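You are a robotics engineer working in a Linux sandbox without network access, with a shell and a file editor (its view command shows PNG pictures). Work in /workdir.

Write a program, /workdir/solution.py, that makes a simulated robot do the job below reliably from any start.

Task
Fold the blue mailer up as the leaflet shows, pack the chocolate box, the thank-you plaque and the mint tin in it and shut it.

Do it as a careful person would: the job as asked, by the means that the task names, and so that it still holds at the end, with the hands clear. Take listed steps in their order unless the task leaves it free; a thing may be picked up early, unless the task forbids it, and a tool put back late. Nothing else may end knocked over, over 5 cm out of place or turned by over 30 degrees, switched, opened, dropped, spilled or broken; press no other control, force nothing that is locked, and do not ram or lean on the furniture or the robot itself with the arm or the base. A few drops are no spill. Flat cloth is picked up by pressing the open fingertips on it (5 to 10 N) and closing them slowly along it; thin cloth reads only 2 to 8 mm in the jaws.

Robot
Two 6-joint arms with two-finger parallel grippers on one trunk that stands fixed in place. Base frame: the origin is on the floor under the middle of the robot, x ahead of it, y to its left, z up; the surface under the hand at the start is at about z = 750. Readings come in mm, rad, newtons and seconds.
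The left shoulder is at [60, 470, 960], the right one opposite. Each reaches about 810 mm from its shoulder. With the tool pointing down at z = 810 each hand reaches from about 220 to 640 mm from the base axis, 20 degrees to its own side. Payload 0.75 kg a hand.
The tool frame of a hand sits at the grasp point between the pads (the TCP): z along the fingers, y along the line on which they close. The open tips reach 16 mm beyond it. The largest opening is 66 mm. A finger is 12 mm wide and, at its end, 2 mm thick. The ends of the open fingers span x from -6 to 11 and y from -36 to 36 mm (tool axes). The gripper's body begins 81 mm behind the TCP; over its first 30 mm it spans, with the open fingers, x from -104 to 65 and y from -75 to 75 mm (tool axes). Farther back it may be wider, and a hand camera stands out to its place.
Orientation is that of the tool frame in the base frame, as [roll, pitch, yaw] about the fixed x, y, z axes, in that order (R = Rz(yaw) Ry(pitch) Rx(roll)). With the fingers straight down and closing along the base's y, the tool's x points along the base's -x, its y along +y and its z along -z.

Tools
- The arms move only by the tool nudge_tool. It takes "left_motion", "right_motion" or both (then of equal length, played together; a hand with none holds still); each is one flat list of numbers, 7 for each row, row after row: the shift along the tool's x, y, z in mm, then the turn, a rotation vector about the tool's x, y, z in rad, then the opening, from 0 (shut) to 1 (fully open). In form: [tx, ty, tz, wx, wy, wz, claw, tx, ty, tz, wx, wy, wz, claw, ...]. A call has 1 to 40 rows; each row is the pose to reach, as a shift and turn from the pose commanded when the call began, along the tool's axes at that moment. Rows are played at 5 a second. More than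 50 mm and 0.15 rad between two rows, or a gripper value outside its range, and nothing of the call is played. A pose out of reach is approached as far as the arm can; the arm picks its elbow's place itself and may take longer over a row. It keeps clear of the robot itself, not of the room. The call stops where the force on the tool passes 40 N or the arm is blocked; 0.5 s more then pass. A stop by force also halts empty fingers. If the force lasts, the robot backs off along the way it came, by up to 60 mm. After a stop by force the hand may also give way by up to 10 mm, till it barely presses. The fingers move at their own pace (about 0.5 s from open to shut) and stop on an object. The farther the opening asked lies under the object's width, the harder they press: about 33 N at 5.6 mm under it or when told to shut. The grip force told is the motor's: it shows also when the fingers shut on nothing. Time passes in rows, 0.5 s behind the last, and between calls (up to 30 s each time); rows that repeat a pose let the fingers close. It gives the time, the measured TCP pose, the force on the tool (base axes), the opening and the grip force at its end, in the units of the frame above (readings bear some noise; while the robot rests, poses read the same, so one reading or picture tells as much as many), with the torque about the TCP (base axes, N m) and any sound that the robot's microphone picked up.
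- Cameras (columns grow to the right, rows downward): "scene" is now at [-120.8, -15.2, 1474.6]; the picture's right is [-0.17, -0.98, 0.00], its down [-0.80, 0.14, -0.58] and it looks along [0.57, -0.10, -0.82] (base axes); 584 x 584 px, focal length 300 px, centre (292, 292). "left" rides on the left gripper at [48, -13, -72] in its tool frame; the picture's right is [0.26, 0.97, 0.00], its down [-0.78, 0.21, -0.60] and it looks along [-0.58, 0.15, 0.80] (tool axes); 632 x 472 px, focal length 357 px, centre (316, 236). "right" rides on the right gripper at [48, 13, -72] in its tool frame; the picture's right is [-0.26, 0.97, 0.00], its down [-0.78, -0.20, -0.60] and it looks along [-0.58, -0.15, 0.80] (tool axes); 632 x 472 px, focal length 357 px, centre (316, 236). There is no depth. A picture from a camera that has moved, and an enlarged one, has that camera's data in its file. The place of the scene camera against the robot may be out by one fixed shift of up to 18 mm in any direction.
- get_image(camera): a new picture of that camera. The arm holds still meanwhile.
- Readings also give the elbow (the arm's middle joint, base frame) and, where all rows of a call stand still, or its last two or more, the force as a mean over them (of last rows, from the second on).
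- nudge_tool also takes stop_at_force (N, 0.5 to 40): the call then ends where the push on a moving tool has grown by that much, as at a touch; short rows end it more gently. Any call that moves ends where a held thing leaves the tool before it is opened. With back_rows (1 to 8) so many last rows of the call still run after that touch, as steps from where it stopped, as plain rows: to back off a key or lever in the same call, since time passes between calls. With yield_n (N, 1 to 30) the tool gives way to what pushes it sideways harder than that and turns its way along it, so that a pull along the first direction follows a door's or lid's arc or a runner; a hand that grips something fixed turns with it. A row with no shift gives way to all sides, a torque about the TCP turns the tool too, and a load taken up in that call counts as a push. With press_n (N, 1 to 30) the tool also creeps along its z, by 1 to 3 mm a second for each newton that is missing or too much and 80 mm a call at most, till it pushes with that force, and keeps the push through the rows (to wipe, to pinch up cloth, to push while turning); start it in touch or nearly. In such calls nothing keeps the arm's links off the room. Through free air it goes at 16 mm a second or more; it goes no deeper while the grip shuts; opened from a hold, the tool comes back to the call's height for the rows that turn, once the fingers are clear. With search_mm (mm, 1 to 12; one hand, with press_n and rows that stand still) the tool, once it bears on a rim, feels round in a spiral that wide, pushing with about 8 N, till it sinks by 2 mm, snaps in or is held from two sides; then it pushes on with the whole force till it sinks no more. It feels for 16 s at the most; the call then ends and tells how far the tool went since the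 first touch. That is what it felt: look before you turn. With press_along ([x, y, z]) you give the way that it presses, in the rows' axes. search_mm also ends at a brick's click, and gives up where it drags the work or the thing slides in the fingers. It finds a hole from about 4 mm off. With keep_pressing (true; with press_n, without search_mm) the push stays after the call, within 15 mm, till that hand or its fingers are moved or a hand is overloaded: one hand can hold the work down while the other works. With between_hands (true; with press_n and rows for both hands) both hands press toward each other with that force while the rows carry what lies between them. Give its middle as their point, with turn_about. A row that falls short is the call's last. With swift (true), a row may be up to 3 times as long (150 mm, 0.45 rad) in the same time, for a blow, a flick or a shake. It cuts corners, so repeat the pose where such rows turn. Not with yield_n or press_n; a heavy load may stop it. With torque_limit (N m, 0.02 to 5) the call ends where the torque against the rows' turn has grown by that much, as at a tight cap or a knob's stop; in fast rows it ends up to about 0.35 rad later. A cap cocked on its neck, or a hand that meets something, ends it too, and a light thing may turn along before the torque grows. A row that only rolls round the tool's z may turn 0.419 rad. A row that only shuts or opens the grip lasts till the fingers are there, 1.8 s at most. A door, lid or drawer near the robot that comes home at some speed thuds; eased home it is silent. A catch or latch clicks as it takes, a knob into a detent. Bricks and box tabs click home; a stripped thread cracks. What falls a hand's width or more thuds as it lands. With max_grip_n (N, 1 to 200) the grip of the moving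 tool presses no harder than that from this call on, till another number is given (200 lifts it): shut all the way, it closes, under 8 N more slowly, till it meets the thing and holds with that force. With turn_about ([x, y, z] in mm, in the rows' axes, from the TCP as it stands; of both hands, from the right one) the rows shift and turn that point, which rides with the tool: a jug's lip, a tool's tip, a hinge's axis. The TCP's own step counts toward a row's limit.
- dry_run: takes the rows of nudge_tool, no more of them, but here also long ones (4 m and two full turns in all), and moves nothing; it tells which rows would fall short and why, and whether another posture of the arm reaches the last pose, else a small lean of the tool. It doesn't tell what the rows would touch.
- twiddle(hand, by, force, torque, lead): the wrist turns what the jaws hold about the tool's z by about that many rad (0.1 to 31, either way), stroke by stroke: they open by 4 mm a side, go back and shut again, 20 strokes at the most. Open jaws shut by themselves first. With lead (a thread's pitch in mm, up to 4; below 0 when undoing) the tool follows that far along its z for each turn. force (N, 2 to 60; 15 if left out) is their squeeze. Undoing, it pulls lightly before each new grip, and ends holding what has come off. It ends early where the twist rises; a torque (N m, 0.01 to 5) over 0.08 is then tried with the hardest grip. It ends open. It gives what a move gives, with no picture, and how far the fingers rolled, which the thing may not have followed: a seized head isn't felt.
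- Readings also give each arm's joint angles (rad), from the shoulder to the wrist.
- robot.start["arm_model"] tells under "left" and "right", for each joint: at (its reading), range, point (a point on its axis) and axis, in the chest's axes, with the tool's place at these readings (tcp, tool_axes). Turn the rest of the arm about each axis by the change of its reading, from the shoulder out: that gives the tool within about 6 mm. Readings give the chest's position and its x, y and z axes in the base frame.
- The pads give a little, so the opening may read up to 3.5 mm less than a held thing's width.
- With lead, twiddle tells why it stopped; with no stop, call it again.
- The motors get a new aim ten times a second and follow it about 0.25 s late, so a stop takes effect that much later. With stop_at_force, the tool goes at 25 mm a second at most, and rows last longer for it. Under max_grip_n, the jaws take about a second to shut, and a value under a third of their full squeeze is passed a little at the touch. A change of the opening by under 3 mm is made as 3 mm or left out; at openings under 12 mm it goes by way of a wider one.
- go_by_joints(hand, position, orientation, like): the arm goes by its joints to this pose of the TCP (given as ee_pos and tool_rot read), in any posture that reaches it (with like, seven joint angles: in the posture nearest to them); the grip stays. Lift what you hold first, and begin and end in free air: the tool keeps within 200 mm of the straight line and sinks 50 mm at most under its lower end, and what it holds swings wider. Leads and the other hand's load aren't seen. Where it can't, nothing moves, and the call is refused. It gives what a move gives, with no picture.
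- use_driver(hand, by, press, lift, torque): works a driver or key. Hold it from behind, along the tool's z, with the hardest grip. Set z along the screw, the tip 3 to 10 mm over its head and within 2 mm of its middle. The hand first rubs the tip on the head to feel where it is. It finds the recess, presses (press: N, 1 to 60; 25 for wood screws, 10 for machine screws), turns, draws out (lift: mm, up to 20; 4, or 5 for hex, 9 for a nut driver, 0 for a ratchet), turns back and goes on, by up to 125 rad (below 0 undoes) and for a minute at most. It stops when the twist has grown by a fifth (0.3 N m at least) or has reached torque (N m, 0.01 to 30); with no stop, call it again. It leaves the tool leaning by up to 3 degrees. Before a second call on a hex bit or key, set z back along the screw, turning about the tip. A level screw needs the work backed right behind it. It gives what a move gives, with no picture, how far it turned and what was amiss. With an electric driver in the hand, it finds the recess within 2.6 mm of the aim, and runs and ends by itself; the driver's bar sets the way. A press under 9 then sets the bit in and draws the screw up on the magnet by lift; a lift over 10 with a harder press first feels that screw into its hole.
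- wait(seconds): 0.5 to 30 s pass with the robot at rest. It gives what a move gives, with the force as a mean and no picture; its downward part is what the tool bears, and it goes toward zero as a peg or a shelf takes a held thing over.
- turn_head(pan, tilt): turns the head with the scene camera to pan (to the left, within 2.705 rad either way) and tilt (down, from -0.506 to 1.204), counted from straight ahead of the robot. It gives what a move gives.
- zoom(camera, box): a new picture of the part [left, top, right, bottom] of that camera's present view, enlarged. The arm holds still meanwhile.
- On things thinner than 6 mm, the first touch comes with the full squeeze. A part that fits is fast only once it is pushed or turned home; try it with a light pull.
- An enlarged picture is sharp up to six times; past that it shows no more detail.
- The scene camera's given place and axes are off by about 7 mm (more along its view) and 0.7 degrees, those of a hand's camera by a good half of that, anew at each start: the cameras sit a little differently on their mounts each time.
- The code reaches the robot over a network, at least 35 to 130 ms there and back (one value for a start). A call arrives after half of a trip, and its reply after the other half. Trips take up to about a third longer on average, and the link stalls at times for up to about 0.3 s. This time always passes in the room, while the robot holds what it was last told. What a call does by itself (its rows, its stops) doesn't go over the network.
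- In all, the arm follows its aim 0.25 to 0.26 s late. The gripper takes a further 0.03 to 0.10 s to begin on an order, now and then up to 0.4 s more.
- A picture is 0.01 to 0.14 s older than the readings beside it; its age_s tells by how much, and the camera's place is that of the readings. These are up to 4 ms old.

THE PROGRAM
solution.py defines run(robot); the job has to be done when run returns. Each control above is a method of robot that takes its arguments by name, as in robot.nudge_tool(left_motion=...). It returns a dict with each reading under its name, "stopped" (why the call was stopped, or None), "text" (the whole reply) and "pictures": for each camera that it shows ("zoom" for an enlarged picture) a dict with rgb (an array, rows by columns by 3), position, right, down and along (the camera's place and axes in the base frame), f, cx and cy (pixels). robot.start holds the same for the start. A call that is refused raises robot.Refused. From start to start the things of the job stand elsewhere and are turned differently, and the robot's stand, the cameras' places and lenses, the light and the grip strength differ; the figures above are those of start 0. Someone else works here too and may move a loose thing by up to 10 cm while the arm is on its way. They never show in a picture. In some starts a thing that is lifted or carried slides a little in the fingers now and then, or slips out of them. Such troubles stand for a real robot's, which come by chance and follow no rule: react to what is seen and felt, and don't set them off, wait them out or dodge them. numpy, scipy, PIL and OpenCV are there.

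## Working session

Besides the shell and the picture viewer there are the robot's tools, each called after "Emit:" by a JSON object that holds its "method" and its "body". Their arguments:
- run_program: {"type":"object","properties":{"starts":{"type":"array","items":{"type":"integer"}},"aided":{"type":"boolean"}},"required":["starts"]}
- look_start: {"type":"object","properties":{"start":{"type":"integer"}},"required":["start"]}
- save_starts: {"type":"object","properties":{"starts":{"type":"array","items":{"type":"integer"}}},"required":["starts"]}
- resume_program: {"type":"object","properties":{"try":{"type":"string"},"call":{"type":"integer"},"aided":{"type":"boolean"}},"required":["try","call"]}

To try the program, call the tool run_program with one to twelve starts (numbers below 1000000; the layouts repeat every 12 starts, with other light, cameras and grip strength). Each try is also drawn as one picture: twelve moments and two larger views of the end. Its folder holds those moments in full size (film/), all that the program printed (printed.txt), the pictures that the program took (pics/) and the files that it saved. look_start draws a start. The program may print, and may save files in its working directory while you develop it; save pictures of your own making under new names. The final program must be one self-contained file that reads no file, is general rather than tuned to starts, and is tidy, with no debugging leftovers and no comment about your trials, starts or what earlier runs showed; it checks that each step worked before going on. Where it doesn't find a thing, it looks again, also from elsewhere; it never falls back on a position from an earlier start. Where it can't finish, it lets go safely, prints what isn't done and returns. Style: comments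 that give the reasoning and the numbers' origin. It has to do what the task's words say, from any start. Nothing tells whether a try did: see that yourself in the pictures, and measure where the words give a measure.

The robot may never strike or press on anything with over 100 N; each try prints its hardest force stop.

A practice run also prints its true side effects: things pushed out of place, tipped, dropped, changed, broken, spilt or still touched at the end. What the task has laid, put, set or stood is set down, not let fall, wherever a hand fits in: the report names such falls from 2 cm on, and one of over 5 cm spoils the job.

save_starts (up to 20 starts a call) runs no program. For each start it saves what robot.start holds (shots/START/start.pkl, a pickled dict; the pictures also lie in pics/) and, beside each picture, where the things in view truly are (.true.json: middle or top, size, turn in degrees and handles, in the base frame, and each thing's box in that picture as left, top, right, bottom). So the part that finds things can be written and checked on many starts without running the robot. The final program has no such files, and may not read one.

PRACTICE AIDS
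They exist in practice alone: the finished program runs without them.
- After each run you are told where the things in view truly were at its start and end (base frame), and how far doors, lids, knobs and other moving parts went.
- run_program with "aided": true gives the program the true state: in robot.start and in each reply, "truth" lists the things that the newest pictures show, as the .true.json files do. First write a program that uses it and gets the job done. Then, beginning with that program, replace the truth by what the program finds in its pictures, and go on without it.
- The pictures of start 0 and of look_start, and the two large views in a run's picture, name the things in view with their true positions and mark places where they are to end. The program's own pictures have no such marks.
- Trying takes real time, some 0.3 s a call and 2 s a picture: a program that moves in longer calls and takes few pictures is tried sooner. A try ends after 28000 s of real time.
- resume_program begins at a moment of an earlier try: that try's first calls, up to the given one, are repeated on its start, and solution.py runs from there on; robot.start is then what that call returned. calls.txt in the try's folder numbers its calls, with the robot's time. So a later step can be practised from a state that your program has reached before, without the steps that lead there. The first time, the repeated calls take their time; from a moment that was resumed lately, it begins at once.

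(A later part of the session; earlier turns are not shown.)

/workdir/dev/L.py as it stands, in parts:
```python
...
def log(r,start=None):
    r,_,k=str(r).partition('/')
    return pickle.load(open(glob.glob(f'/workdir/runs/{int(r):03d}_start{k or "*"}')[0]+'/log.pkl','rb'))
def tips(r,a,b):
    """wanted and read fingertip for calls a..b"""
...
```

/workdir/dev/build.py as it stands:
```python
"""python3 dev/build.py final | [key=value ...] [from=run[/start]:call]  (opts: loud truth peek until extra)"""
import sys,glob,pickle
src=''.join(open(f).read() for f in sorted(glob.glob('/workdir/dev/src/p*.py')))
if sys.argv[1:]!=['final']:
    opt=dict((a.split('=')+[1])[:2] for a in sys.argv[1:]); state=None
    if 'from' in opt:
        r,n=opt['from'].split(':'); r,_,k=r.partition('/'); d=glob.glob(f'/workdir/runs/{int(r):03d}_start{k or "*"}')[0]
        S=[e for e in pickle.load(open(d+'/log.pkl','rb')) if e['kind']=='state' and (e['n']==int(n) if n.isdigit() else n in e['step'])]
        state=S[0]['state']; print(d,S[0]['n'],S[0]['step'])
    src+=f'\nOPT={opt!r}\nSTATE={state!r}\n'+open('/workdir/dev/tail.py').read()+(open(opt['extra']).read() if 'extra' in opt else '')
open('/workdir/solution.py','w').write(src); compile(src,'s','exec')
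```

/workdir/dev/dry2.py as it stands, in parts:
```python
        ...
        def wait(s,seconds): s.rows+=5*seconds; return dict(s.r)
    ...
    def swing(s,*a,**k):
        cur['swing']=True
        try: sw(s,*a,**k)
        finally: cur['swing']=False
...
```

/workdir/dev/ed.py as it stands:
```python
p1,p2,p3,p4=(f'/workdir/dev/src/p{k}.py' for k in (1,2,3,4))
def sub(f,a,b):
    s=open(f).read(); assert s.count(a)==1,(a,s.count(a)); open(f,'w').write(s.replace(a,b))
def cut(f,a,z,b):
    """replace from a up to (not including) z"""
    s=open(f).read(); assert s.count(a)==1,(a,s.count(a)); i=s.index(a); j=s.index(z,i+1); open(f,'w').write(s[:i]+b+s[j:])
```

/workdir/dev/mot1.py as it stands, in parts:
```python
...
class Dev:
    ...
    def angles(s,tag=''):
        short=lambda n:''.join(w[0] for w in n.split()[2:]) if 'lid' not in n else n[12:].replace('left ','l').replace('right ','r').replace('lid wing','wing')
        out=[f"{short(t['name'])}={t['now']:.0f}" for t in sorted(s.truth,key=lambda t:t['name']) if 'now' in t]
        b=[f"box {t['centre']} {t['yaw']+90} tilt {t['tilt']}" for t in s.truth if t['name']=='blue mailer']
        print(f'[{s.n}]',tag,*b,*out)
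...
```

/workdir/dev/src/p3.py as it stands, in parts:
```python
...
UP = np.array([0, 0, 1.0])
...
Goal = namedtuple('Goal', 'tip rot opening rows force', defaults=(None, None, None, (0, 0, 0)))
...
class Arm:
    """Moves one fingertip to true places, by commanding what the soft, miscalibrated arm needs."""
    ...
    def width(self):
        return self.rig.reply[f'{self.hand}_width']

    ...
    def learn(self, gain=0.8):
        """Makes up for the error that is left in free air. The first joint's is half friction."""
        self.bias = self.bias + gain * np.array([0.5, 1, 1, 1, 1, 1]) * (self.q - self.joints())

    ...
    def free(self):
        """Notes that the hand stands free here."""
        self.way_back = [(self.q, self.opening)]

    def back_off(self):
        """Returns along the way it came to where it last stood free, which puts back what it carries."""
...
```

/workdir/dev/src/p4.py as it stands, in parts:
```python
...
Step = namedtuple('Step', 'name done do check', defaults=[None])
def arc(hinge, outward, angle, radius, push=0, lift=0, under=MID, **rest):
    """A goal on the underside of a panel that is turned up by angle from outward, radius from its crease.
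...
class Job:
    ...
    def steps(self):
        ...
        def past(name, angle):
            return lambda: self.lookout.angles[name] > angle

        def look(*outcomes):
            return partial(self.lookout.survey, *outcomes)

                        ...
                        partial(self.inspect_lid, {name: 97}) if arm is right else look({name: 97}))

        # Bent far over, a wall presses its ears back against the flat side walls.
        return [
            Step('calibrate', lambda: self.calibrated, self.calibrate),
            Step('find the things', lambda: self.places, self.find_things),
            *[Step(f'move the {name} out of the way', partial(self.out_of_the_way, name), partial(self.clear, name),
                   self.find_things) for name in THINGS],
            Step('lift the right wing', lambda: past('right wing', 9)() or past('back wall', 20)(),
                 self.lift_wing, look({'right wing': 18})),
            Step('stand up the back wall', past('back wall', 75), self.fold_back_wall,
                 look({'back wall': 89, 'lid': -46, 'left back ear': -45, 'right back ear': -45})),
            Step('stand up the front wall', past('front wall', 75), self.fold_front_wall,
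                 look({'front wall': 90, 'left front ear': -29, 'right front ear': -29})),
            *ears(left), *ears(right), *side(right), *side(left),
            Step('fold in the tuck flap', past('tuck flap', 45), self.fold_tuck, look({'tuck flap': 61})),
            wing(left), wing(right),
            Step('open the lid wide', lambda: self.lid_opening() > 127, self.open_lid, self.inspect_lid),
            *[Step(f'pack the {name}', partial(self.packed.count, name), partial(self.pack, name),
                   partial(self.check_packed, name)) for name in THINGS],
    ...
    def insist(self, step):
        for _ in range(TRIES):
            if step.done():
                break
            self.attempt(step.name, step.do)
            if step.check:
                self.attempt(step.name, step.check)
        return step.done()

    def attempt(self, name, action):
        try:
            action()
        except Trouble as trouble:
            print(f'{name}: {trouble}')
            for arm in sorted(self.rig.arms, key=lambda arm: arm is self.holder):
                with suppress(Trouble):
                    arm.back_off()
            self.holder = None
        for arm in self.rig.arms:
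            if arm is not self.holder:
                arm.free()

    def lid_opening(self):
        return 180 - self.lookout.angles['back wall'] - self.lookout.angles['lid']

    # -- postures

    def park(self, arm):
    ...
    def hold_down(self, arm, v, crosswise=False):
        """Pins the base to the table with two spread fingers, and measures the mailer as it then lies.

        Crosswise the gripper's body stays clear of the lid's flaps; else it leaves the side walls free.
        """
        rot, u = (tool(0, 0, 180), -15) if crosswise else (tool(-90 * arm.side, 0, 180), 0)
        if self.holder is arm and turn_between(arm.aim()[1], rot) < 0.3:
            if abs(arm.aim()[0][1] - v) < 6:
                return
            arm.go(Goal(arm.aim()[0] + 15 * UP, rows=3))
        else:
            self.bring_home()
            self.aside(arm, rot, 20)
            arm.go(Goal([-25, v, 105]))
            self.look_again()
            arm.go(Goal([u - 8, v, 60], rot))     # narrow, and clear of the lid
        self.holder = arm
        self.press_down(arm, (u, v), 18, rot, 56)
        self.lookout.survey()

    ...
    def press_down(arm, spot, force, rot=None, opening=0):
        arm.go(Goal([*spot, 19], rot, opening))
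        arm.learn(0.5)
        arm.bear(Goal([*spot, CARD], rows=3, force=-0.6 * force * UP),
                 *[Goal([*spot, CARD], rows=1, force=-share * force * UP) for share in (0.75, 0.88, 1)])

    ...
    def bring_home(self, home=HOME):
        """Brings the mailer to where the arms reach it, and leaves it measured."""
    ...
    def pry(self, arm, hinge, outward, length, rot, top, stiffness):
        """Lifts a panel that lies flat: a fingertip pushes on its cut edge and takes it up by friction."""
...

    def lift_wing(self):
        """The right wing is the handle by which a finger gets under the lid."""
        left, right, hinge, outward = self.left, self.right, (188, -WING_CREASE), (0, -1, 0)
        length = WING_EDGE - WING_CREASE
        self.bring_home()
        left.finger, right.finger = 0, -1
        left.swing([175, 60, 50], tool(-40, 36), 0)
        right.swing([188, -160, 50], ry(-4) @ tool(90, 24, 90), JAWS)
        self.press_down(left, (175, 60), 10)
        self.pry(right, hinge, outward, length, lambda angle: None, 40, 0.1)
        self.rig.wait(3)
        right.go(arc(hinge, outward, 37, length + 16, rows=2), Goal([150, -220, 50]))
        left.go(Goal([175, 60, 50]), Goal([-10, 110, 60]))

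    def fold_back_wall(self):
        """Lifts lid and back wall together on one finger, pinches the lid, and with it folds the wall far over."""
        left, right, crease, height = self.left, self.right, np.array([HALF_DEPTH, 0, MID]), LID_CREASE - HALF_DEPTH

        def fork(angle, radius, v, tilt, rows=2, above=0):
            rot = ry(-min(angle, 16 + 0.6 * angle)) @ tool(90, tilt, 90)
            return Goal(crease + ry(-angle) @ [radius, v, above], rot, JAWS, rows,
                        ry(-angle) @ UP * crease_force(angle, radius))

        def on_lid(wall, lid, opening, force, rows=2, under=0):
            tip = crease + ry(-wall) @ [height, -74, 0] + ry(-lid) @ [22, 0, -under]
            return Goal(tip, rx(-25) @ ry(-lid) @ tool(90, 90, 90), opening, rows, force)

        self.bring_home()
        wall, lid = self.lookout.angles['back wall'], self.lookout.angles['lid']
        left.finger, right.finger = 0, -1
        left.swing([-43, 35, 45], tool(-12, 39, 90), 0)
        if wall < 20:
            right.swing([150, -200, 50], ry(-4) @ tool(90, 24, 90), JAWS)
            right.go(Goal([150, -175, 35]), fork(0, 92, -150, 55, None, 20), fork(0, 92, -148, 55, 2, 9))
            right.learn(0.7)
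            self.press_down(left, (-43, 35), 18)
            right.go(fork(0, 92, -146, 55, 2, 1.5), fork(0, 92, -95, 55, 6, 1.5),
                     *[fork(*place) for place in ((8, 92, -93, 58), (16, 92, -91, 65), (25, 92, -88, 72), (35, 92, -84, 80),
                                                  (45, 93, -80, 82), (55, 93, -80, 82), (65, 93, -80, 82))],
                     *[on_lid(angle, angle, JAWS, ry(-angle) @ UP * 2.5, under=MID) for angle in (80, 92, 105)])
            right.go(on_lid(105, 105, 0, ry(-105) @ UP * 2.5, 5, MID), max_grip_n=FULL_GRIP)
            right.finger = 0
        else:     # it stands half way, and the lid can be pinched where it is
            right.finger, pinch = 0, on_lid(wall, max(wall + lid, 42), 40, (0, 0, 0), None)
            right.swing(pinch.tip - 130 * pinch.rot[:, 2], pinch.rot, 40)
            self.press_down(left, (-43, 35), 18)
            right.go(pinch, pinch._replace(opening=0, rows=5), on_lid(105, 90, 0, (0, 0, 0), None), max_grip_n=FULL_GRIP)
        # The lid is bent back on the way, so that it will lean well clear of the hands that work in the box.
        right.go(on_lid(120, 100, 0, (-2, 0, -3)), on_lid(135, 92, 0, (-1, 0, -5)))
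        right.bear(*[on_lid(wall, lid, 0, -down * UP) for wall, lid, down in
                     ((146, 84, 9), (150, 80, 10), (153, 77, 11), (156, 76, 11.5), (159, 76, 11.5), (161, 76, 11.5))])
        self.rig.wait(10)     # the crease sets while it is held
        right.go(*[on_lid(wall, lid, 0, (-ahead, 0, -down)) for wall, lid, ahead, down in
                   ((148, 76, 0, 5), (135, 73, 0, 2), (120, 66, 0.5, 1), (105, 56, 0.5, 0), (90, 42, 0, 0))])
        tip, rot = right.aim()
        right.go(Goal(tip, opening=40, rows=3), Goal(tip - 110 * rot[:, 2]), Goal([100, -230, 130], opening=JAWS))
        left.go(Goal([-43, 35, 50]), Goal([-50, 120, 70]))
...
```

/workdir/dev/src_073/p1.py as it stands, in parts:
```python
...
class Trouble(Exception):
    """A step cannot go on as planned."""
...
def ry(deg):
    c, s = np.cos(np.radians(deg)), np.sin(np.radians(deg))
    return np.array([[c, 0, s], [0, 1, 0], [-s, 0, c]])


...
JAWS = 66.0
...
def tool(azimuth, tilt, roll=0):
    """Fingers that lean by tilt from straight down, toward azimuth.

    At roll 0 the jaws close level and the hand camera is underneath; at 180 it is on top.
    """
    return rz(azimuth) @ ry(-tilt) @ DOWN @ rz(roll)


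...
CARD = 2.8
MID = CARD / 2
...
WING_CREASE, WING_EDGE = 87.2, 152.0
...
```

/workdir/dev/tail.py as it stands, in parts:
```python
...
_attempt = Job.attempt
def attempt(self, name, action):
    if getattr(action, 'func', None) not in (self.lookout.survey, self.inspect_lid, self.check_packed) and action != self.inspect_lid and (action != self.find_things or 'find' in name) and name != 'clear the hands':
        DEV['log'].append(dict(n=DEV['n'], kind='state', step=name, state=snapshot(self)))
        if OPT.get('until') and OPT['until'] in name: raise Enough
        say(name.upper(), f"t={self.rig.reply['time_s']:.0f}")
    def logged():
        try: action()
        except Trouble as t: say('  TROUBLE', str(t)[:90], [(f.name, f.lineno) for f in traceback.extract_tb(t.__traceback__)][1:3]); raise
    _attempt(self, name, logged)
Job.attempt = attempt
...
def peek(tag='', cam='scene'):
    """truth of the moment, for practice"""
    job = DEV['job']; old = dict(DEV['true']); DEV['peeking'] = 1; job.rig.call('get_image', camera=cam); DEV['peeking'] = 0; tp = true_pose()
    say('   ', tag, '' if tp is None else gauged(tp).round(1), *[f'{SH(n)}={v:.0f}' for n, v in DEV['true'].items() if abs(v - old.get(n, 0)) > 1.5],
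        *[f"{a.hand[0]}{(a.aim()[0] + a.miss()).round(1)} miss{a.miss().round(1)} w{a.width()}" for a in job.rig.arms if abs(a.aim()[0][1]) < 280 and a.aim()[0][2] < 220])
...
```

```bash
cd /workdir && sed -n '1,60p' runs/075_start4/dev.txt | cut -c1-170; cat > /tmp/a.py <<'E'
exec(open('/workdir/dev/L.py').read())
for k in ('4','1','6','8'):
    L=log('75/'+k)
    s=[e for e in L if e['kind']=='state' and 'back wall' in e['step']][0]
    print(k); tips('75/'+k,s['n'],s['n']+13)
E
python3 /tmp/a.py
```

```text
0 CALIBRATE t=0
8   at [285.8 -13.7  -6.4] err [  1.2 -10.4  -0.3] 4 looks
8   cal {'scene': 0.99} [0. 0. 0. 0. 0. 0.] [0. 0. 0. 0. 0. 0.] [ -1.4 -12.1  -0.3]
9   at [283.3 -15.5  -6.4] err [ 0. -0.  0.] 
33   at [283.4 -15.4  -6.4] err [0.1 0.  0. ] 
57   at [283.3 -15.4  -6.4] err [-0.  0.  0.] 
57   cal {'scene': 0.92, 'left': 0.73, 'right': 0.74} [ 1.4 -0.2 -0.1 -4.5  0.3 -0.2] [-0.8 -0.2  0.2  2.6 -0.6  3.5] [ 1.2 -1.6  0.1]
57 FIND THE THINGS t=139
64 MOVE THE CHOCOLATE BOX OUT OF THE WAY t=146
83 MOVE THE THANK-YOU PLAQUE OUT OF THE WAY t=167
102 MOVE THE MINT TIN OUT OF THE WAY t=189
110     stopped in row 5 (right hand): the held thing left the tool; the comma
110   TROUBLE stopped in row 5 (right hand): the held thing left the tool; the commanded pose is now the [('clear', 1633), ('go', 773)]
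119 MOVE THE MINT TIN OUT OF THE WAY t=211
138   find mint tin [ 518. -474.   90.] err [-3.5  3.5 -0.1]
138 LIFT THE RIGHT WING t=234
139   at [286.   -5.   -5.9] err [ 0.2 -0.   0. ] 
148   at [381.  -17.6  -3.4] err [-1.2 -0.2 -0.3] 2 looks
156   at [393.4 -19.   -0.9] err [-1.2  0.1 -0.2] 
170   at [392.6 -16.9   0.4] err [-0.9 -0.   0.1] rw=4/4 
170 LIFT THE RIGHT WING t=295
171   at [392.5 -16.9   0.4] err [-1.  -0.   0.1] 
185   at [392.  -15.3   1.2] err [-0.9  0.1  0.1] rw=35/34 
185 STAND UP THE BACK WALL t=322
186   at [392.  -15.3   1.2] err [-0.9  0.1  0.1] 
223 SURVEY FAILED
223   TROUBLE the mailer cannot be made out [('survey', 1791), ('survey', 991)]
223 STAND UP THE BACK WALL t=407
239 SURVEY FAILED
239   TROUBLE the mailer cannot be made out [('fold_back_wall', 1365), ('bring_home', 1269)]
255 SURVEY FAILED
255   TROUBLE the mailer cannot be made out [('survey', 1791), ('survey', 991)]
255 STAND UP THE BACK WALL t=461
271 SURVEY FAILED
271   TROUBLE the mailer cannot be made out [('fold_back_wall', 1365), ('bring_home', 1269)]
287 SURVEY FAILED
287   TROUBLE the mailer cannot be made out [('survey', 1791), ('survey', 991)]
287 STAND UP THE BACK WALL t=513
303 SURVEY FAILED
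303   TROUBLE the mailer cannot be made out [('fold_back_wall', 1365), ('bring_home', 1269)]
319 SURVEY FAILED
319   TROUBLE the mailer cannot be made out [('survey', 1791), ('survey', 991)]
322 NOT DONE: stand up the back wall
4
187 l [-43.  35.  45.] miss [ 3.2  0.7 -0.3] [ 0.3 -0.1 -0.1] F [0. 0. 0.] w 0 0.0
187 r [ 147. -224.   50.] miss [ 0.1  0.3 -1.2] [ 0.2 -0.4 -0.4] F [0. 0. 0.] w 66 66.0
188 r [ 150. -200.   50.] miss [ 2.2 -0.2  1.9] [-0.2 -0.7 -0.2] F [0. 0. 0.] w 66 66.0
189 r [ 149. -148.   10.] miss [ 5.1 -1.9  4. ] [-0.3 -0.9 -0.1] F [0. 0. 0.] w 66 66.0
190 l [-43.  35.  19.] miss [ 3.6  1.  -1. ] [ 0.6 -0.3 -0.2] F [0. 0. 0.] w 0 0.0
191 l [-43.  35.   3.] miss [0.3 2.  1.5] [-0.6  1.3  1.8] F [  0.   0. -11.] w 0 0.0
192 l [-43.  35.   3.] miss [0.5 1.8 1.5] [-0.9  1.4  2. ] F [  0.   0. -11.] w 0 0.0
192 r [ 149. -148.   10.] miss [ 6.  -1.2  3.7] [-0.3 -1.  -0.2] F [0. 0. 0.] w 66 66.0
194 l [-43.  35.   3.] miss [0.6 1.6 1.5] [-1.1  1.6  2.3] F [  0.   0. -14.] w 0 0.0
194 r [ 149. -148.   10.] miss [ 6.2 -1.1  3.5] [-0.3 -1.  -0.2] F [0. 0. 0.] w 66 66.0
195 r [ 33. -74.  95.] miss [-10.1   4.4  -3.7] [-1.2 -0.4  2.4] F [-2.  0. -1.] w 66 66.0
196 r [ 33. -74.  95.] miss [-11.6   4.1  -4. ] [-0.9 -0.3  2.6] F [-2.  0. -1.] w 0 0.0
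197 r [  3. -74.  76.] miss [ -7.7  -4.3 -13.8] [-2.7 -0.6  1.9] F [-1.  0. -5.] w 0 0.0
198 r [ -3. -74.  65.] miss [ -5.8  -8.1 -20.8] [-3.8 -0.4  1.8] F [ 0.  0. -9.] w 0 0.0
1
145 l [379. 113.  90.] miss [-1.2  1.3 -4.8] [0.4 0.3 0.2] F [0. 0. 0.] w 0 0.0
145 r [ 544. -233.   50.] miss [-1.2 -0.7 -0.9] [-0.  -0.  -0.2] F [0. 0. 0.] w 66 66.0
146 l [379. 113.  17.] miss [-1.9  2.3 -4.1] [ 0.2  0.4 -0.2] F [0. 0. 0.] w 0 0.0
147 r [ 393. -147.   90.] miss [-1.3 -1.9 -2.7] [-0.1  0.2 -0.2] F [0. 0. 0.] w 0 0.0
148 r [ 393. -147.   17.] miss [-2.8 -2.5 -3.7] [-0.3  0.3  0. ] F [0. 0. 0.] w 0 0.0
149 l [379. 113.   3.] miss [-2.7  3.7  0.6] [0.4 0.7 0.2] F [ 0.  0. -4.] w 0 0.0
149 r [ 393. -147.    3.] miss [-3.1 -3.   1.7] [-0.3  0.7  0.2] F [ 0.  0. -4.] w 0 0.0
150 l [393. 110.   3.] miss [-1.6  1.9  0.6] [0.4 0.6 0.1] F [ 0.  0. -4.] w 0 0.0
150 r [ 393. -150.    3.] miss [ 2.4 -2.9  2.2] [-0.   0.1 -0.4] F [ 0.  0. -4.] w 0 0.0
151 l [380. 200. 130.] miss [0.5 1.7 1.6] [-0.2  0.1  0.4] F [0. 0. 0.] w 0 0.0
151 r [ 380. -200.  130.] miss [1.3 1.  2. ] [ 0.2  0.1 -0.1] F [0. 0. 0.] w 0 0.0
153 l [-43.  35.  45.] miss [-1.8  1.4 -5.1] [ 0.4  0.6 -0. ] F [0. 0. 0.] w 0 0.0
154 r [ 150. -200.   50.] miss [-1.6 -2.2 -6. ] [-0.2  0.4 -0.1] F [0. 0. 0.] w 66 66.0
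155 r [ 149. -148.   10.] miss [-1.4 -2.3 -6.2] [-0.6  0.6 -0.3] F [0. 0. 0.] w 66 66.0
156 l [-43.  35.  19.] miss [-1.4  0.8 -3.9] [ 0.4  0.5 -0.3] F [0. 0. 0.] w 0 0.0
6
180 l [386. 108.  90.] miss [ 0.4 -2.5  1.6] [-0.7 -0.4 -0.1] F [0. 0. 0.] w 0 0.0
180 r [ 554. -236.   50.] miss [3.  1.7 2.9] [ 0.6 -0.2 -0. ] F [0. 0. 0.] w 66 66.0
181 l [386. 108.  17.] miss [ 0.1 -2.7  3.5] [-0.9 -0.3 -0.2] F [0. 0. 0.] w 0 0.0
182 r [ 403. -151.   90.] miss [-2.2  1.3  2.2] [ 0.3 -0.3  0.5] F [0. 0. 0.] w 0 0.0
183 r [ 403. -151.   17.] miss [-3.2 -0.   3.6] [-0.1 -0.2  0.4] F [0. 0. 0.] w 0 0.0
184 l [386. 108.   3.] miss [-1.7  1.7  1. ] [0.2 0.3 0.1] F [ 0.  0. -4.] w 0 0.0
184 r [ 403. -151.    3.] miss [-5.1 -1.6  0.4] [-0.4  0.5  0.4] F [ 0.  0. -4.] w 0 0.0
185 l [393. 110.   3.] miss [-3.  -2.7  1.3] [ 0.1  0.  -0.3] F [ 0.  0. -4.] w 0 0.0
185 r [ 393. -150.    3.] miss [ 4.2 -4.8  1.1] [ 0.2 -0.1 -0.4] F [ 0.  0. -4.] w 0 0.0
186 l [380. 200. 130.] miss [-1.9 -0.9  0.1] [-0.2 -0.4  0.4] F [0. 0. 0.] w 0 0.0
186 r [ 380. -200.  130.] miss [0.9 0.6 1.5] [ 0.5 -0.2  0.3] F [0. 0. 0.] w 0 0.0
188 l [-43.  35.  45.] miss [-0.1 -3.8  3.5] [-0.8 -0.5 -0.1] F [0. 0. 0.] w 0 0.0
189 r [ 150. -200.   50.] miss [-3.9 -0.3 -0.4] [0.2 0.1 0.2] F [0. 0. 0.] w 66 66.0
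190 r [ 149. -148.   10.] miss [-2.4 -1.  -0.6] [-0.2  0.3  0.2] F [0. 0. 0.] w 66 66.0
191 l [-43.  35.  19.] miss [-0.2 -3.8  3.8] [-0.7 -0.5 -0.1] F [0. 0. 0.] w 0 0.0
8
187 l [389. 109.  90.] miss [1.2 0.2 0.6] [-0.1 -0.4  0. ] F [0. 0. 0.] w 0 0.0
187 r [ 558. -233.   50.] miss [-1.3 -3.7  1.3] [ 0.  -0.4 -0. ] F [0. 0. 0.] w 66 66.1
188 l [389. 109.  17.] miss [1.1 1.5 0.7] [-0.1 -0.6  0.3] F [0. 0. 0.] w 0 0.0
189 r [ 406. -150.   90.] miss [4.4 0.7 2.5] [-0.2 -0.5  0.2] F [0. 0. 0.] w 0 0.0
190 r [ 406. -150.   17.] miss [ 3.2 -0.1  1.7] [-0.3 -0.3  0. ] F [0. 0. 0.] w 0 0.0
191 l [389. 109.   3.] miss [-3.2  4.2  0.1] [ 0.6  0.8 -0.1] F [ 0.  0. -4.] w 0 0.0
191 r [ 406. -150.    3.] miss [-0.9 -2.9  0.2] [-0.3  0.2 -0.2] F [ 0.  0. -4.] w 0 0.0
192 l [393. 110.   3.] miss [-2.1 -0.3  0.5] [ 0.3  0.5 -0.4] F [ 0.  0. -4.] w 0 0.0
192 r [ 393. -150.    3.] miss [ 5.6 -5.3  0.4] [-0.2 -0.2 -0.7] F [ 0.  0. -4.] w 0 0.0
193 l [380. 200. 130.] miss [ 1.3 -4.5  2.9] [-0.6 -0.2 -0.3] F [0. 0. 0.] w 0 0.0
193 r [ 380. -200.  130.] miss [0.6 0.7 1.4] [ 0.3 -0.2  0.1] F [0. 0. 0.] w 0 0.0
195 l [-43.  35.  45.] miss [-0.7 -2.6  0.7] [ 0.1 -0.4 -0.3] F [0. 0. 0.] w 0 0.0
196 r [ 150. -200.   50.] miss [ 3.  -0.2  1.6] [-0.1 -0.1 -0.1] F [0. 0. 0.] w 66 66.1
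197 r [ 149. -148.   10.] miss [ 3.4 -1.1  1.3] [-0.5 -0.2 -0.3] F [0. 0. 0.] w 66 66.1
198 l [-43.  35.  19.] miss [ 0.4 -3.5  2.9] [ 0.2 -0.7 -0.5] F [0. 0. 0.] w 0 0.0
```

```bash
cd /workdir && cat > dev/x_split.py <<'E'

_go = Arm.go
def go(self, *goals, **o):
    if len(goals) > 5 and self.hand == 'right':
        for g in goals:
            _go(self, g, **o); peek(str(np.round(g.tip)))
        raise Enough
    else: _go(self, *goals, **o)
Arm.go = go
E
python3 dev/build.py loud extra=dev/x_split.py from=75/4:185
```

```text
/workdir/runs/075_start4 185 stand up the back wall
```

Emit:
{"method": "resume_program", "body": {"try": "075_start4", "call": 185, "aided": true}}

```text
start 4: the program ran to its end; ended at 350 s after 34 calls; force stops 0; side effects: gift box is still touched; gift box lid is still touched; gift box right dust is still touched; picture: runs/076_start4/film.png
truly, at the start (base frame, mm): blue mailer middle [285.0, -3.0, 751.0], turned -96.0 degrees; chocolate box middle [355.0, 380.0, 758.0], turned -74.0 degrees; blue mailer inside top [289.0, -4.0, 753.0], turned -96.0 degrees; thank-you plaque middle [409.0, -255.0, 758.0], turned -53.0 degrees; mint tin middle [530.0, -236.0, 758.0], turned -52.0 degrees; blue mailer left outer wall middle [299.0, 132.0, 751.0], turned to -0.0 degrees (shut 90.0, open 0.0); blue mailer left wall top middle [303.0, 173.0, 751.0], turned to 0.0 degrees (shut 90.0, open 0.0); blue mailer left back ear middle [389.0, 107.0, 751.0], turned to 0.0 degrees (shut 90.0, open 0.0); blue mailer right back ear middle [364.0, -133.0, 751.0], turned to 0.0 degrees (shut 90.0, open 0.0); blue mailer left inner wall middle [307.0, 213.0, 751.0], turned to 0.0 degrees (shut 90.0, open 0.0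); blue mailer right lid wing middle [458.0, -137.0, 751.0], turned to 0.0 degrees (shut 90.0, open 0.0); blue mailer left front ear middle [205.0, 126.0, 751.0], turned to -0.0 degrees (shut 90.0, open 0.0); blue mailer right wall top middle [266.0, -179.0, 751.0], turned to 0.0 degrees (shut 90.0, open 0.0); blue mailer right outer wall middle [271.0, -139.0, 751.0], turned to -0.0 degrees (shut 90.0, open 0.0); blue mailer right inner wall middle [262.0, -219.0, 751.0], turned to 0.0 degrees (shut 90.0, open 0.0); blue mailer back wall middle [378.0, -13.0, 751.0], turned to -0.0 degrees (shut 90.0, open 0.0)
truly, at the end (base frame, mm): blue mailer middle [397.0, -11.0, 751.0], turned -85.0 degrees; chocolate box middle [358.0, 480.0, 758.0], turned -90.0 degrees; blue mailer inside top [401.0, -10.0, 753.0], turned -85.0 degrees; thank-you plaque middle [409.0, -474.0, 758.0], turned -90.0 degrees; mint tin middle [519.0, -476.0, 758.0], turned -90.0 degrees; blue mailer right lid wing middle [407.0, -120.0, 869.0], turned to 36.0 degrees (shut 90.0, open 0.0); blue mailer front wall middle [303.0, -18.0, 752.0], turned to 1.2 degrees (shut 90.0, open 0.0); blue mailer right back ear middle [452.0, -127.0, 786.0], turned to 0.2 degrees (shut 90.0, open 0.0); blue mailer left front ear middle [295.0, 102.0, 752.0], turned to 0.2 degrees (shut 90.0, open 0.0); blue mailer right outer wall middle [408.0, -146.0, 752.0], turned to 0.0 degrees (shut 90.0, open 0.0); blue mailer back wall middle [443.0, -7.0, 788.0], turned to 106.4 degrees (shut 90.0, open 0.0); blue mailer lid middle [414.0, -9.0, 875.0], turned to 2.9 degrees (shut 90.0, open 0.0); blue mailer left outer wall middle [386.0, 125.0, 752.0], turned to 0.5 degrees (shut 90.0, open 0.0); blue mailer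 right wall top middle [411.0, -187.0, 752.0], turned to 0.3 degrees (shut 90.0, open 0.0); blue mailer right front ear middle [314.0, -138.0, 752.0], turned to 0.2 degrees (shut 90.0, open 0.0); blue mailer left back ear middle [433.0, 113.0, 786.0], turned to 0.2 degrees (shut 90.0, open 0.0)
truly, parts that move: blue mailer left outer wall turns from 90 (shut) to 0 (open) degrees: -0 at the start, -0 to 1.4 on the way, 0.5 at the end; blue mailer left wall top turns from 90 (shut) to 0 (open) degrees: 0 at the start, 0 to 0.3 on the way, 0.2 at the end; blue mailer left back ear turns from 90 (shut) to 0 (open) degrees: 0 at the start, -0.1 to 0.2 on the way, 0.2 at the end; blue mailer right back ear turns from 90 (shut) to 0 (open) degrees: 0 at the start, -0.2 to 0.2 on the way, 0.2 at the end; blue mailer left inner wall turns from 90 (shut) to 0 (open) degrees: 0 at the start, 0 to 0 on the way, -0 at the end; blue mailer right lid wing turns from 90 (shut) to 0 (open) degrees: 0 at the start, 0 to 64.6 on the way, 36 at the end; blue mailer left front ear turns from 90 (shut) to 0 (open) degrees: -0 at the start, -0 to 0.2 on the way, 0.2 at the end; blue mailer right wall top turns from 90 (shut) to 0 (open) degrees: 0 at the start, 0 to 0.4 on the way, 0.3 at the end
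185 STAND UP THE BACK WALL t=322
188   at [392.  -15.4   1.2] err [-0.9  0.   0.1] 3 looks
197     [ 148. -146.    3.] [393.  -15.6   1.2] l[-42.8  37.    4.2] miss[0.2 2.  1.4] w0.0 r[ 153.7 -145.5    8.2] miss[5.2 0.5 5.3] w66.0
199     [148. -95.   3.] [393.2 -15.6   1.2] l[-42.8  37.    4.1] miss[0.2 2.  1.3] w0.0 r[151.3 -99.3   1.9] miss[ 2.8 -4.3 -1. ] w66.0
201     [148. -93.  14.] [393.4 -15.6   1.2] bw=3 l[-42.9  37.    4.1] miss[0.1 2.  1.3] w0.0 r[147.7 -95.6  10. ] miss[ 0.1 -2.6 -4.2] w66.0
203     [145. -91.  27.] [393.4 -15.8   1.3] rw=39 bw=9 l[-42.9  36.9   4.1] miss[0.1 1.9 1.3] w0.0 r[145.9 -95.2  20.3] miss[ 1.  -4.2 -6.5] w66.0
205     [140. -88.  40.] [393.2 -15.8   1.3] rw=42 bw=14 fw=2 l[-42.8  36.9   4.6] miss[0.2 1.9 1.8] w0.0 r[143.  -95.   35.8] miss[ 3.2 -7.  -4.4] w66.0
207     [132. -84.  54.] [393.6 -15.6   1.9] rw=49 bw=18 fw=5 l[-42.4  36.8   5.2] miss[0.6 1.8 2.4] w0.0 r[139.1 -93.6  52.1] miss[ 7.3 -9.6 -2.1] w66.0
209     [122. -80.  67.] [393.6 -15.6   1.9] rw=51 bw=24 l[-42.4  36.8   5.3] miss[0.6 1.8 2.5] w0.0 r[131.9 -94.   61.7] miss[  9.6 -14.   -5.5] w66.0
211     [110. -80.  78.] [393.6 -15.6   1.9] bw=34 l[-42.4  36.8   5.3] miss[0.6 1.8 2.5] w0.0 r[122.4 -94.1  73.4] miss[ 12.5 -14.1  -4.2] w66.0
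213     [ 96. -80.  86.] [393.6 -15.6   1.9] bw=46 l[-42.5  36.8   5.1] miss[0.5 1.8 2.3] w0.0 r[108.3 -94.1  83.8] miss[ 12.5 -14.1  -1.9] w66.0
215     [ 75. -74.  97.] [396.4 -13.4   3.3] rw=62 bw=72 fw=1 l[-41.2  37.8   4.4] miss[1.8 2.8 1.6] w0.0 r[ 82.4 -90.4  91.1] miss[  7.7 -16.4  -5.5] w66.0
217     [ 55. -74.  98.] [397.6 -12.4   4.3] rw=51 bw=90 l[-40.7  38.    4.2] miss[2.3 3.  1.4] w0.0 r[ 64.1 -87.2  93.2] miss[  9.6 -13.2  -5.1] w66.0
219     [ 33. -74.  95.] [398.  -12.2   5. ] rw=36 bw=106 l[-40.3  37.7   4.4] miss[2.7 2.7 1.6] w0.0 r[ 39.7 -84.1  91.2] miss[  7.  -10.1  -4.2] w66.0
```

```bash
cd /workdir && grep -H "rw=" runs/07[035]*/dev.txt runs/06*/dev.txt | grep -v "lid=" | cut -c1-120 | head -40; cat > /tmp/a.py <<'E'
exec(open('/workdir/dev/L.py').read())
tips('75/4',156,185)
E
python3 /tmp/a.py
```

```text
runs/070_start0/dev.txt:137   at [381.3 -22.6   2.2] err [-1.1 -0.9 -0.4] rw=21/20 
runs/070_start1/dev.txt:134   at [381.1 -15.5   2.2] err [-1.3 -0.1  0.1] rw=24/23 
runs/070_start4/dev.txt:135   at [380.6 -17.    0.4] err [-1. -0.  0.] rw=17/17 
runs/070_start5/dev.txt:137   at [384.6 -17.9  -0.9] err [-0.5  0.2  0.4] rw=20/19 
runs/073_start1/dev.txt:134   at [388.7 -13.7   2.4] err [-1.2  0.2  0.1] rw=5/5 
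runs/073_start1/dev.txt:157   at [394.1 -20.4   2.1] err [-1.5  0.2  0. ] rw=36/35 
runs/073_start4/dev.txt:135   at [385.9 -17.   -0.2] err [-0.7 -0.1 -0.1] rw=18/18 
runs/073_start6/dev.txt:144   at [396.8 -17.2  -1.7] err [-0.4  0.  -0.1] rw=19/18 
runs/073_start7/dev.txt:145   at [394.  -21.4   2.2] err [-0.8 -0.6 -0.5] rw=20/19 
runs/075_start1/dev.txt:143   at [385.9 -17.3   3. ] err [-1.4  0.  -0.1] rw=22/21 
runs/075_start4/dev.txt:170   at [392.6 -16.9   0.4] err [-0.9 -0.   0.1] rw=4/4 
runs/075_start4/dev.txt:185   at [392.  -15.3   1.2] err [-0.9  0.1  0.1] rw=35/34 
runs/075_start6/dev.txt:131   at [318.6 -73.1 -34.4] err [ 0.4 -0.   0. ] rw=8/0 
runs/075_start6/dev.txt:163   at [395.  -22.7   2.3] err [-0.7  0.4 -0.2] rw=2/2 
runs/075_start6/dev.txt:178   at [394.9 -21.5   3.8] err [-0.5  0.6  0.2] rw=35/33 
runs/075_start8/dev.txt:170   at [396.7 -20.6   3. ] err [-0.6 -0.3 -0.3] rw=6/5 
runs/075_start8/dev.txt:185   at [397.9 -20.5   3.8] err [-0.4 -0.4 -0.3] rw=37/36 
runs/060_start3/dev.txt:137   at [395.5 -10.5 -10.1] err [-0.7  0.3 -0.1] rw=0/0 
runs/060_start3/dev.txt:162   at [395.6 -15.1  -7.5] err [-0.9  0.9  0.1] rw=0/0 
runs/060_start3/dev.txt:187   at [396.1 -15.9  -5.9] err [-0.5  0.7 -0.1] rw=0/0 
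runs/060_start3/dev.txt:212   at [393.3 -18.3  -4.8] err [-0.6  0.5 -0. ] rw=0/0 
runs/061_start3/dev.txt:137   at [391.1 -12.3  -1.6] err [-0.7  0.6  0.1] rw=21/20 
runs/062_start3/dev.txt:141   at [387.7 -23.6   1.4] err [-0.6  0.5  0.1] rw=21/19 
runs/063_start3/dev.txt:151     4 [-5.8, 11.0, 28.5] [-8.4, -4.1, 3.3] [389.  -25.    1.4] rw=21 l[-43.6  36.6   2.6] mi
runs/063_start3/dev.txt:153     6 [-6.0, 9.9, 28.8] [-9.4, -4.7, 2.7] [389.  -25.    1.4] rw=28 l[-43.5  36.5   2.6] mis
runs/063_start3/dev.txt:171     24 [-4.4, 7.6, 27.8] [9.9, 1.3, -7.4] [390.  -24.6   2.2] rw=20 bw=94 l[-43.   36.3   3.
runs/064_start3/dev.txt:270     3 [349.3  73.9 -27.9] rw=14 bw=29 l[-8.2 49.6 20.3] miss[  15.8 -151.7 -109.7] w56.6 r[ 
157 l [175.  60.  50.] miss [ 3.2  1.7 -0.3] [0.4 0.1 0. ] F [0. 0. 0.] w 0 0.0
157 r [ -10. -181.  130.] miss [-4.4  1.1  1.6] [ 0.4 -0.3  0. ] F [0. 0. 0.] w 0 0.0
158 r [ 188. -160.   50.] miss [ 4.  -1.2  1.9] [-0.4 -0.4 -0.2] F [0. 0. 0.] w 66 66.0
159 l [175.  60.  19.] miss [ 2.9 -0.8 -0.2] [ 0.2 -0.1 -0.1] F [0. 0. 0.] w 0 0.0
160 l [175.  60.   3.] miss [1.5 0.  4.2] [-0.   0.   0.3] F [ 0.  0. -6.] w 0 0.0
164 r [ 188. -160.   14.] miss [ 3.3 -1.5  0.1] [-0.3 -0.5 -0.1] F [0. 0. 0.] w 66 66.0
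165 r [ 188. -152.    1.] miss [-0.7 -0.6  0.5] [ 1.1  0.9 -0.9] F [ 0.  6. -2.] w 66 66.0
166 r [ 188. -137.   43.] miss [-20.5  34.2   3.1] [2.4 1.2 1.8] F [ 0.  5. -3.] w 66 66.0
167 l [175.  60.   3.] miss [3.8 3.  4.3] [-0.  -0.1  0.7] F [  0.   0. -10.] w 0 0.0
167 r [ 188. -137.   43.] miss [-19.3  34.8   5.2] [2.6 1.  1.9] F [ 0.  5. -3.] w 66 66.0
168 r [ 150. -220.   50.] miss [ 0.6 -0.3  2. ] [ 0.  -0.4 -0.2] F [0. 0. 0.] w 66 66.0
169 l [-10. 110.  60.] miss [ 0.7 -0.6  1.8] [-0.2 -0.   0.1] F [0. 0. 0.] w 0 0.0
172 l [175.  60.  50.] miss [-0.5  1.8 -2.1] [0.4 0.1 0. ] F [0. 0. 0.] w 0 0.0
173 r [ 188. -160.   50.] miss [ 3.5 -2.9  2.7] [-0.1 -0.6 -0.4] F [0. 0. 0.] w 66 66.0
174 l [175.  60.  19.] miss [ 0.5  1.9 -1.4] [0.5 0.2 0.1] F [0. 0. 0.] w 0 0.0
175 l [175.  60.   3.] miss [1.3 0.2 4.5] [-0.1 -0.2  0.2] F [ 0.  0. -6.] w 0 0.0
179 r [ 188. -160.   14.] miss [ 4.4 -2.   2.2] [-0.3 -0.6 -0.1] F [0. 0. 0.] w 66 66.0
180 r [ 188. -152.    1.] miss [-0.6  0.2  0.6] [ 1.   1.  -1.2] F [ 0.  6. -2.] w 66 66.0
181 r [ 188. -137.   43.] miss [-19.6  30.1  -5.3] [2.3 1.7 1.5] F [ 0.  5. -3.] w 66 66.0
182 l [175.  60.   3.] miss [3.1 1.6 4.1] [-0.1  0.2  0.2] F [  0.   0. -10.] w 0 0.0
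182 r [ 188. -137.   43.] miss [-19.6  31.1  -4.2] [2.4 1.6 1.5] F [ 0.  5. -3.] w 66 66.0
183 r [ 150. -220.   50.] miss [ 1.1  0.5 -2.2] [ 0.1 -0.4 -0.4] F [0. 0. 0.] w 66 66.0
184 l [-10. 110.  60.] miss [ 2.2 -3.2  3.6] [-0.4 -0.1 -0. ] F [0. 0. 0.] w 0 0.0
```

```bash
cd /workdir && cp -r dev/src dev/src_075 && cat > /tmp/e.py <<'E'
exec(open('/workdir/dev/ed.py').read())
cut(p4,"    def lift_wing(self):","    def fold_back_wall(self):",'''    def lift_wing(self):
        """The right wing is the handle by which a finger gets under the lid."""
        left, right, hinge, outward = self.left, self.right, (188, -WING_CREASE), (0, -1, 0)
        length, steep, flat = WING_EDGE - WING_CREASE, ry(-4) @ tool(90, 24, 90), ry(-4) @ tool(90, 55, 90)
        self.bring_home()
        left.finger, right.finger = 0, -1
        left.swing([175, 60, 50], tool(-40, 36), 0)
        right.swing([188, -160, 50], steep, JAWS)
        self.press_down(left, (175, 60), 10)
        if self.lookout.angles['right wing'] < 2:
            self.pry(right, hinge, outward, length, lambda angle: None, 40, 0.1)
            right.go(arc(hinge, outward, 37, length + 16, rows=2))
        # Even an edge that has slipped off early now stands high enough for a flat finger to slide under it.
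        right.go(Goal([188, -180, 35], flat), Goal([188, -168, 12], rows=2))
        right.learn()
        right.go(Goal([188, -165, 0], rows=3, force=-1.5 * UP), Goal([188, -122, 0], rows=6, force=-1.5 * UP),
                 arc(hinge, outward, 38, 42, lift=0.5, rows=4))
        self.rig.wait(3)
        right.go(arc(hinge, outward, 20, length + 20, rows=3), Goal([150, -220, 50]))
        left.go(Goal([175, 60, 50]), Goal([-10, 110, 60]))

''')
sub(p4,'''        self.bring_home()
        wall, lid = self.lookout.angles['back wall'], self.lookout.angles['lid']
''','''        wall, lid = self.lookout.angles['back wall'], self.lookout.angles['lid']
        if wall < 20 and self.lookout.angles['right wing'] < 9:
            self.lift_wing()
        self.bring_home()
''')
sub(p4,'''            right.swing([150, -200, 50], ry(-4) @ tool(90, 24, 90), JAWS)
            right.go(Goal([150, -175, 35]), fork(0, 92, -150, 55, None, 20), fork(0, 92, -148, 55, 2, 9))
''','''            right.swing([150, -200, 50], fork(0, 92, -150, 55).rot, JAWS)
            right.go(fork(0, 92, -152, 55, None, 20), fork(0, 92, -148, 55, 2, 9))
''')
sub(p4,'''            right.go(fork(0, 92, -146, 55, 2, 1.5), fork(0, 92, -95, 55, 6, 1.5),
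''','''            right.go(*[fork(0, 92, v, 55, rows, -MID)._replace(force=-1.5 * UP) for v, rows in ((-146, 3), (-93, 7))],
''')
sub(p4,'''        # The lid is bent back on the way, so that it will lean well clear of the hands that work in the box.
        right.go(on_lid(120''','''        if right.width() < CARD / 2:
            raise Trouble('the lid is not between the fingers')
        # The lid is bent back on the way, so that it will lean well clear of the hands that work in the box.
        right.go(on_lid(120''')
sub(p4,'''            self.attempt(step.name, step.do)
            if step.check:
                self.attempt(step.name, step.check)
        return step.done()

    def attempt(self, name, action):
        try:
            action()
        except Trouble as trouble:
            print(f'{name}: {trouble}')
            for arm in sorted(self.rig.arms, key=lambda arm: arm is self.holder):
                with suppress(Trouble):
                    arm.back_off()
            self.holder = None
        for arm in self.rig.arms:
            if arm is not self.holder:
                arm.free()
''','''            self.attempt(step.name, step.do)
            if step.check and not self.attempt(step.name, step.check):     # a hand may be in the way
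                self.attempt(step.name, self.park_both)
                self.attempt(step.name, step.check)
        return step.done()

    def attempt(self, name, action):
        """Tells whether the action went through. If it did not, the hands have backed off."""
        try:
            action()
            return True
        except Trouble as trouble:
            print(f'{name}: {trouble}')
            for arm in sorted(self.rig.arms, key=lambda arm: arm is self.holder):
                with suppress(Trouble):
                    arm.back_off()
            self.holder = None
            return False
        finally:
            for arm in self.rig.arms:
                if arm is not self.holder:
                    arm.free()
''')
sub(p4,'''look({'back wall': 89, 'lid': -46, 'left back ear': -45, 'right back ear': -45})),''','''look({'back wall': 89, 'lid': -46, 'left back ear': -45, 'right back ear': -45}, {'right wing': 0})),''')
t='/workdir/dev/tail.py'
sub(t,"    _attempt(self, name, logged)","    return _attempt(self, name, logged)")
sub(t,"and name != 'clear the hands':","and name != 'clear the hands' and action != self.park_both:")
E
python3 /tmp/e.py; python3 - <<'E'
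exec(open('/workdir/dev/L.py').read())
for r in ('75/1','75/6','75/8','73/4','73/6','73/7','73/1','70/0','70/1','70/4','70/5'):
    L=log(r); s=[e for e in L if e['kind']=='state' and 'back wall' in e['step']][0]
    w=[(e['n'],e['r']['right_width']) for e in L if 'arms' in e and e['kind']=='nudge_tool' and s['n']<e['n']<s['n']+30 and e['arms']['right'][1]==0 and e['arms']['right'][2]==-1]
    print(r,w[:2])
E
cat dev/dry2.py | head -70
```

```text
75/1 [(153, 0.0), (160, 3.4)]
75/6 [(188, 0.0), (198, 2.1)]
75/8 [(195, 0.0), (203, 2.6)]
73/4 [(141, 3.5)]
73/6 [(150, 3.9)]
73/7 [(151, 2.9)]
73/1 [(163, 2.2)]
70/0 [(143, 3.3)]
70/1 [(140, 3.1)]
70/4 [(144, 3.3)]
70/5 [(146, 4.4)]
"""offline run of the whole job with a perfect robot: python3 dev/dry2.py [dx dy dyaw]; checks reach, row limits, clearances"""
exec(open('/workdir/dev/L.py').read())
from scipy.spatial import ConvexHull, cKDTree
def surf(V,step=8):
    V=np.array(V,float); out=[]
    for a,b,c in V[ConvexHull(V).simplices]:
        n=int(max(np.linalg.norm(a-b),np.linalg.norm(a-c),np.linalg.norm(b-c))/step)+1
        i,j=np.meshgrid(range(n+1),range(n+1)); k=i+j<=n
        out.append(a+np.outer(i[k],b-a)/n+np.outer(j[k],c-a)/n)
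    P=np.concatenate(out); return P[np.unique(np.round(P/(step*0.7)),axis=0,return_index=True)[1]]
FING=surf(np.r_[grid((-1.4,8.6),(0,2),(15.4,)),grid((-21,21.5),(4,23.5),(-33,)),grid((-27,27),(5.7,25.5),(-50,)),grid((-19,19),(5,26),(-72,))])
FIX=np.r_[surf(grid((-19,19),(-75,75),(-72,-97))),surf(grid((-32,32),(-36,36),(-97,-215))),surf(grid((-108,-65),(-22,22),(-135,-93))),surf(grid((-65,-30),(-14,14),(-135,-105)))]
CAM=surf(grid((41,59),(-9,9),(-91,-73)))
def cloud(h,P,R,w): return np.r_[FIX,CAM+[0,-13*SIDE[h],0],FING+[0,w/2,0],(FING+[0,w/2,0])*[1,-1,1]]@R.T+P
def dry(k,off,verbose=False,SHUT=None):
    start=pickle.load(open(f'/workdir/shots/{k}/start.pkl','rb'))
    t=json.load(open(glob.glob(f'/workdir/shots/{k}/pics/*scene.true.json')[0])); t=t if isinstance(t,list) else t.get('things',t)
    W={x['name']:np.array([*x['centre'][:2],x['yaw']+(90 if 'mailer' in x['name'] else 0)],float) for x in t if 'now' not in x and 'centre' in x}
    rep={}; cur={'step':'','swing':False}
    def note(key,val,low=True):
        d=rep.setdefault(cur['step'],{}); d[key]=(min if low else max)(d.get(key,val),val)
    class Fake:
        class Refused(Exception): pass
        def __init__(s):
            s.r=dict(start,text='heard: click',stopped=None); s.start=dict(s.r); s.calls=s.rows=s.pics=0
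            s.q={h:qread(start,h) for h in HANDS}; s.cmd={h:forward(h,s.q[h]) for h in HANDS}; s.w={h:66 for h in HANDS}; s.hold={h:0 for h in HANDS}
        def set(s,h,P,R,near=None):
            s.cmd[h]=(P,R); q=inverse(h,P,R,s.q[h] if near is None else near)
            note('dq',np.degrees(np.abs(q-s.q[h]).max()) if near is None else 0,False); s.q[h]=q
            note('q5',abs(np.degrees(q[4]))); note('span',np.linalg.norm(P-R[:,2]*WRIST_TO_TCP-shoulder(h)),False); 
            for j,m in enumerate(np.degrees(np.minimum(q-JOINT_MIN,JOINT_MAX-q))):
                if m<18: note(f'LIM{h[0]}{j+1}{"+" if q[j]>1 or j==2 and q[j]>1 else "-"}',m)
            P,R=forward(h,q+SAG); s.r[h+'_ee_pos']=P; s.r[h+'_tool_rot']=Rotation.from_matrix(R).as_euler('xyz'); s.r[h+'_joint angles']=np.insert(q*JOINT_SIGN[h],2,0)
            s.r[h+'_width']=max(s.w[h],s.hold[h])
            if verbose:
                C=cloud(h,P,R,s.r[h+'_width']); o=OTHER[h]
                note('hands',cKDTree(C).query(cloud(o,*forward(o,s.q[o]),s.w[o])[::3])[0].min())
                note('deck',np.hypot(np.maximum(C[:,0]-DECK_X,0),np.maximum(C[:,2]-DECK_Z,0)).min()); note('ymax',np.abs(C[:,1]).max(),False)
                if cur['swing']:
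                    d=[np.hypot(np.maximum(PANELS[n].outside((C-o)@r),0),((C-o)@r)[:,2]).min() for n,(r,o) in panel_frames(W['blue mailer'],job.lookout.angles).items()]
                    note('swing',min(min(d),C[:,2].min()-TABLE-(17 if 0 else 0)))
        def nudge_tool(s,**k):
            s.calls+=1; c0=dict(s.cmd); M={h:np.reshape(k[h+'_motion'],(-1,7)) for h in HANDS if h+'_motion' in k}
            for i in range(len(list(M.values())[0])):
                s.rows+=1
                for h in M:
                    r=M[h][i]; P,R=c0[h][0]+c0[h][1]@r[:3],c0[h][1]@rotmat(r[3:6])
                    assert np.linalg.norm(P-s.cmd[h][0])<50 and turn_between(R,s.cmd[h][1])<0.15 and 0<=r[6]<=1
                    s.w[h]=66*r[6]; s.set(h,P,R)
            return dict(s.r)
        def go_by_joints(s,hand,position,orientation,like):
            s.calls+=1; s.set(hand,np.array(position),Rotation.from_euler('xyz',orientation).as_matrix(),np.delete(like,2)*JOINT_SIGN[hand]); return dict(s.r)
        def wait(s,seconds): s.rows+=5*seconds; return dict(s.r)
    f=Fake()
    class L2(Lookout):
        def survey(s,*outs):
            f.pics+=1; s.pose=W['blue mailer']; s.rig.frame=placed(s.pose)
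            if outs: s.angles={**s.angles,**outs[0]}
            if outs and 'back wall' in outs[0]: W['blue mailer']=np.array(HOME)+off
            if outs and 'left front ear' in outs[0] and 'front wall' in outs[0] or outs and outs[0].get('right wing',0)>50: W['blue mailer']=np.array(HOME)+[[70,-70,20],[70,70,-20],[-70,70,20],[-70,-70,-20]][k%4]
        def find(s,name,near=None): f.pics+=2; return W[name].copy()
        def picture(s,*a): f.pics+=1
        def measure_lid(s,*a): f.pics+=1
        def in_mailer(s,*a): f.pics+=1; return True
    class C2(Calibration):
        def add(s,name,*a): s.mounts[name]=1
        def solve(s): return {'a':1}
    class J2(Job):
        def shut_lid(s):
            if SHUT is not None: W['blue mailer']=np.array(MIDDLE)+SHUT
```

```bash
cd /workdir && cat > /tmp/e.py <<'E'
exec(open('/workdir/dev/ed.py').read())
sub(p4,'''        wall, lid = self.lookout.angles['back wall'], self.lookout.angles['lid']
        if wall < 20 and self.lookout.angles['right wing'] < 9:
            self.lift_wing()
        self.bring_home()
''','''        if not self.wing_lifted():     # a failed try may have flattened it
            self.lift_wing()
        self.bring_home()
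        wall, lid = self.lookout.angles['back wall'], self.lookout.angles['lid']
''')
sub(p4,'''            Step('lift the right wing', lambda: past('right wing', 9)() or past('back wall', 20)(),
                 self.lift_wing, look({'right wing': 18})),''','''            Step('lift the right wing', self.wing_lifted, self.lift_wing, look({'right wing': 18})),''')
sub(p4,'''    def lid_opening(self):''','''    def wing_lifted(self):
        return self.lookout.angles['right wing'] > 9 or self.lookout.angles['back wall'] > 20

    def lid_opening(self):''')
E
python3 /tmp/e.py; python3 dev/dry2.py 2>&1 | tail -15; python3 dev/build.py loud "until=front wall" from=75/4:138
```

```text
stand up the back wall: the lid is not between the fingers|0 [13.8  0.   8.9] undone [] 375 calls 3591.0 rows 127 pics
stand up the back wall: the lid is not between the fingers|1 [ 6.9 12.   8.9] undone [] 376 calls 3578.0 rows 127 pics
stand up the back wall: the lid is not between the fingers|2 [-6.9 12.   8.9] undone [] 376 calls 3544.0 rows 127 pics
stand up the back wall: the lid is not between the fingers|3 [-7.8  0.   8.9] undone [] 375 calls 3590.0 rows 127 pics
stand up the back wall: the lid is not between the fingers|4 [ -6.9 -12.    8.9] undone [] 374 calls 3570.0 rows 127 pics
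stand up the back wall: the lid is not between the fingers|5 [  6.9 -12.    8.9] undone [] 376 calls 3550.0 rows 127 pics
stand up the back wall: the lid is not between the fingers|6 [12.   6.9 -3.9] undone [] 376 calls 3560.0 rows 127 pics
stand up the back wall: the lid is not between the fingers|7 [ 0.  13.8 -3.9] undone [] 375 calls 3563.0 rows 127 pics
stand up the back wall: the lid is not between the fingers|8 [-7.8  6.9 -3.9] undone [] 375 calls 3562.0 rows 127 pics
stand up the back wall: the lid is not between the fingers|9 [-7.8 -6.9 -3.9] undone [] 376 calls 3540.0 rows 127 pics
stand up the back wall: the lid is not between the fingers|10 [ -0.  -13.8  -3.9] undone [] 376 calls 3562.0 rows 127 pics
stand up the back wall: the lid is not between the fingers|11 [12.  -6.9 -3.9] undone [] 375 calls 3543.0 rows 127 pics
/workdir/runs/075_start4 138 lift the right wing
```

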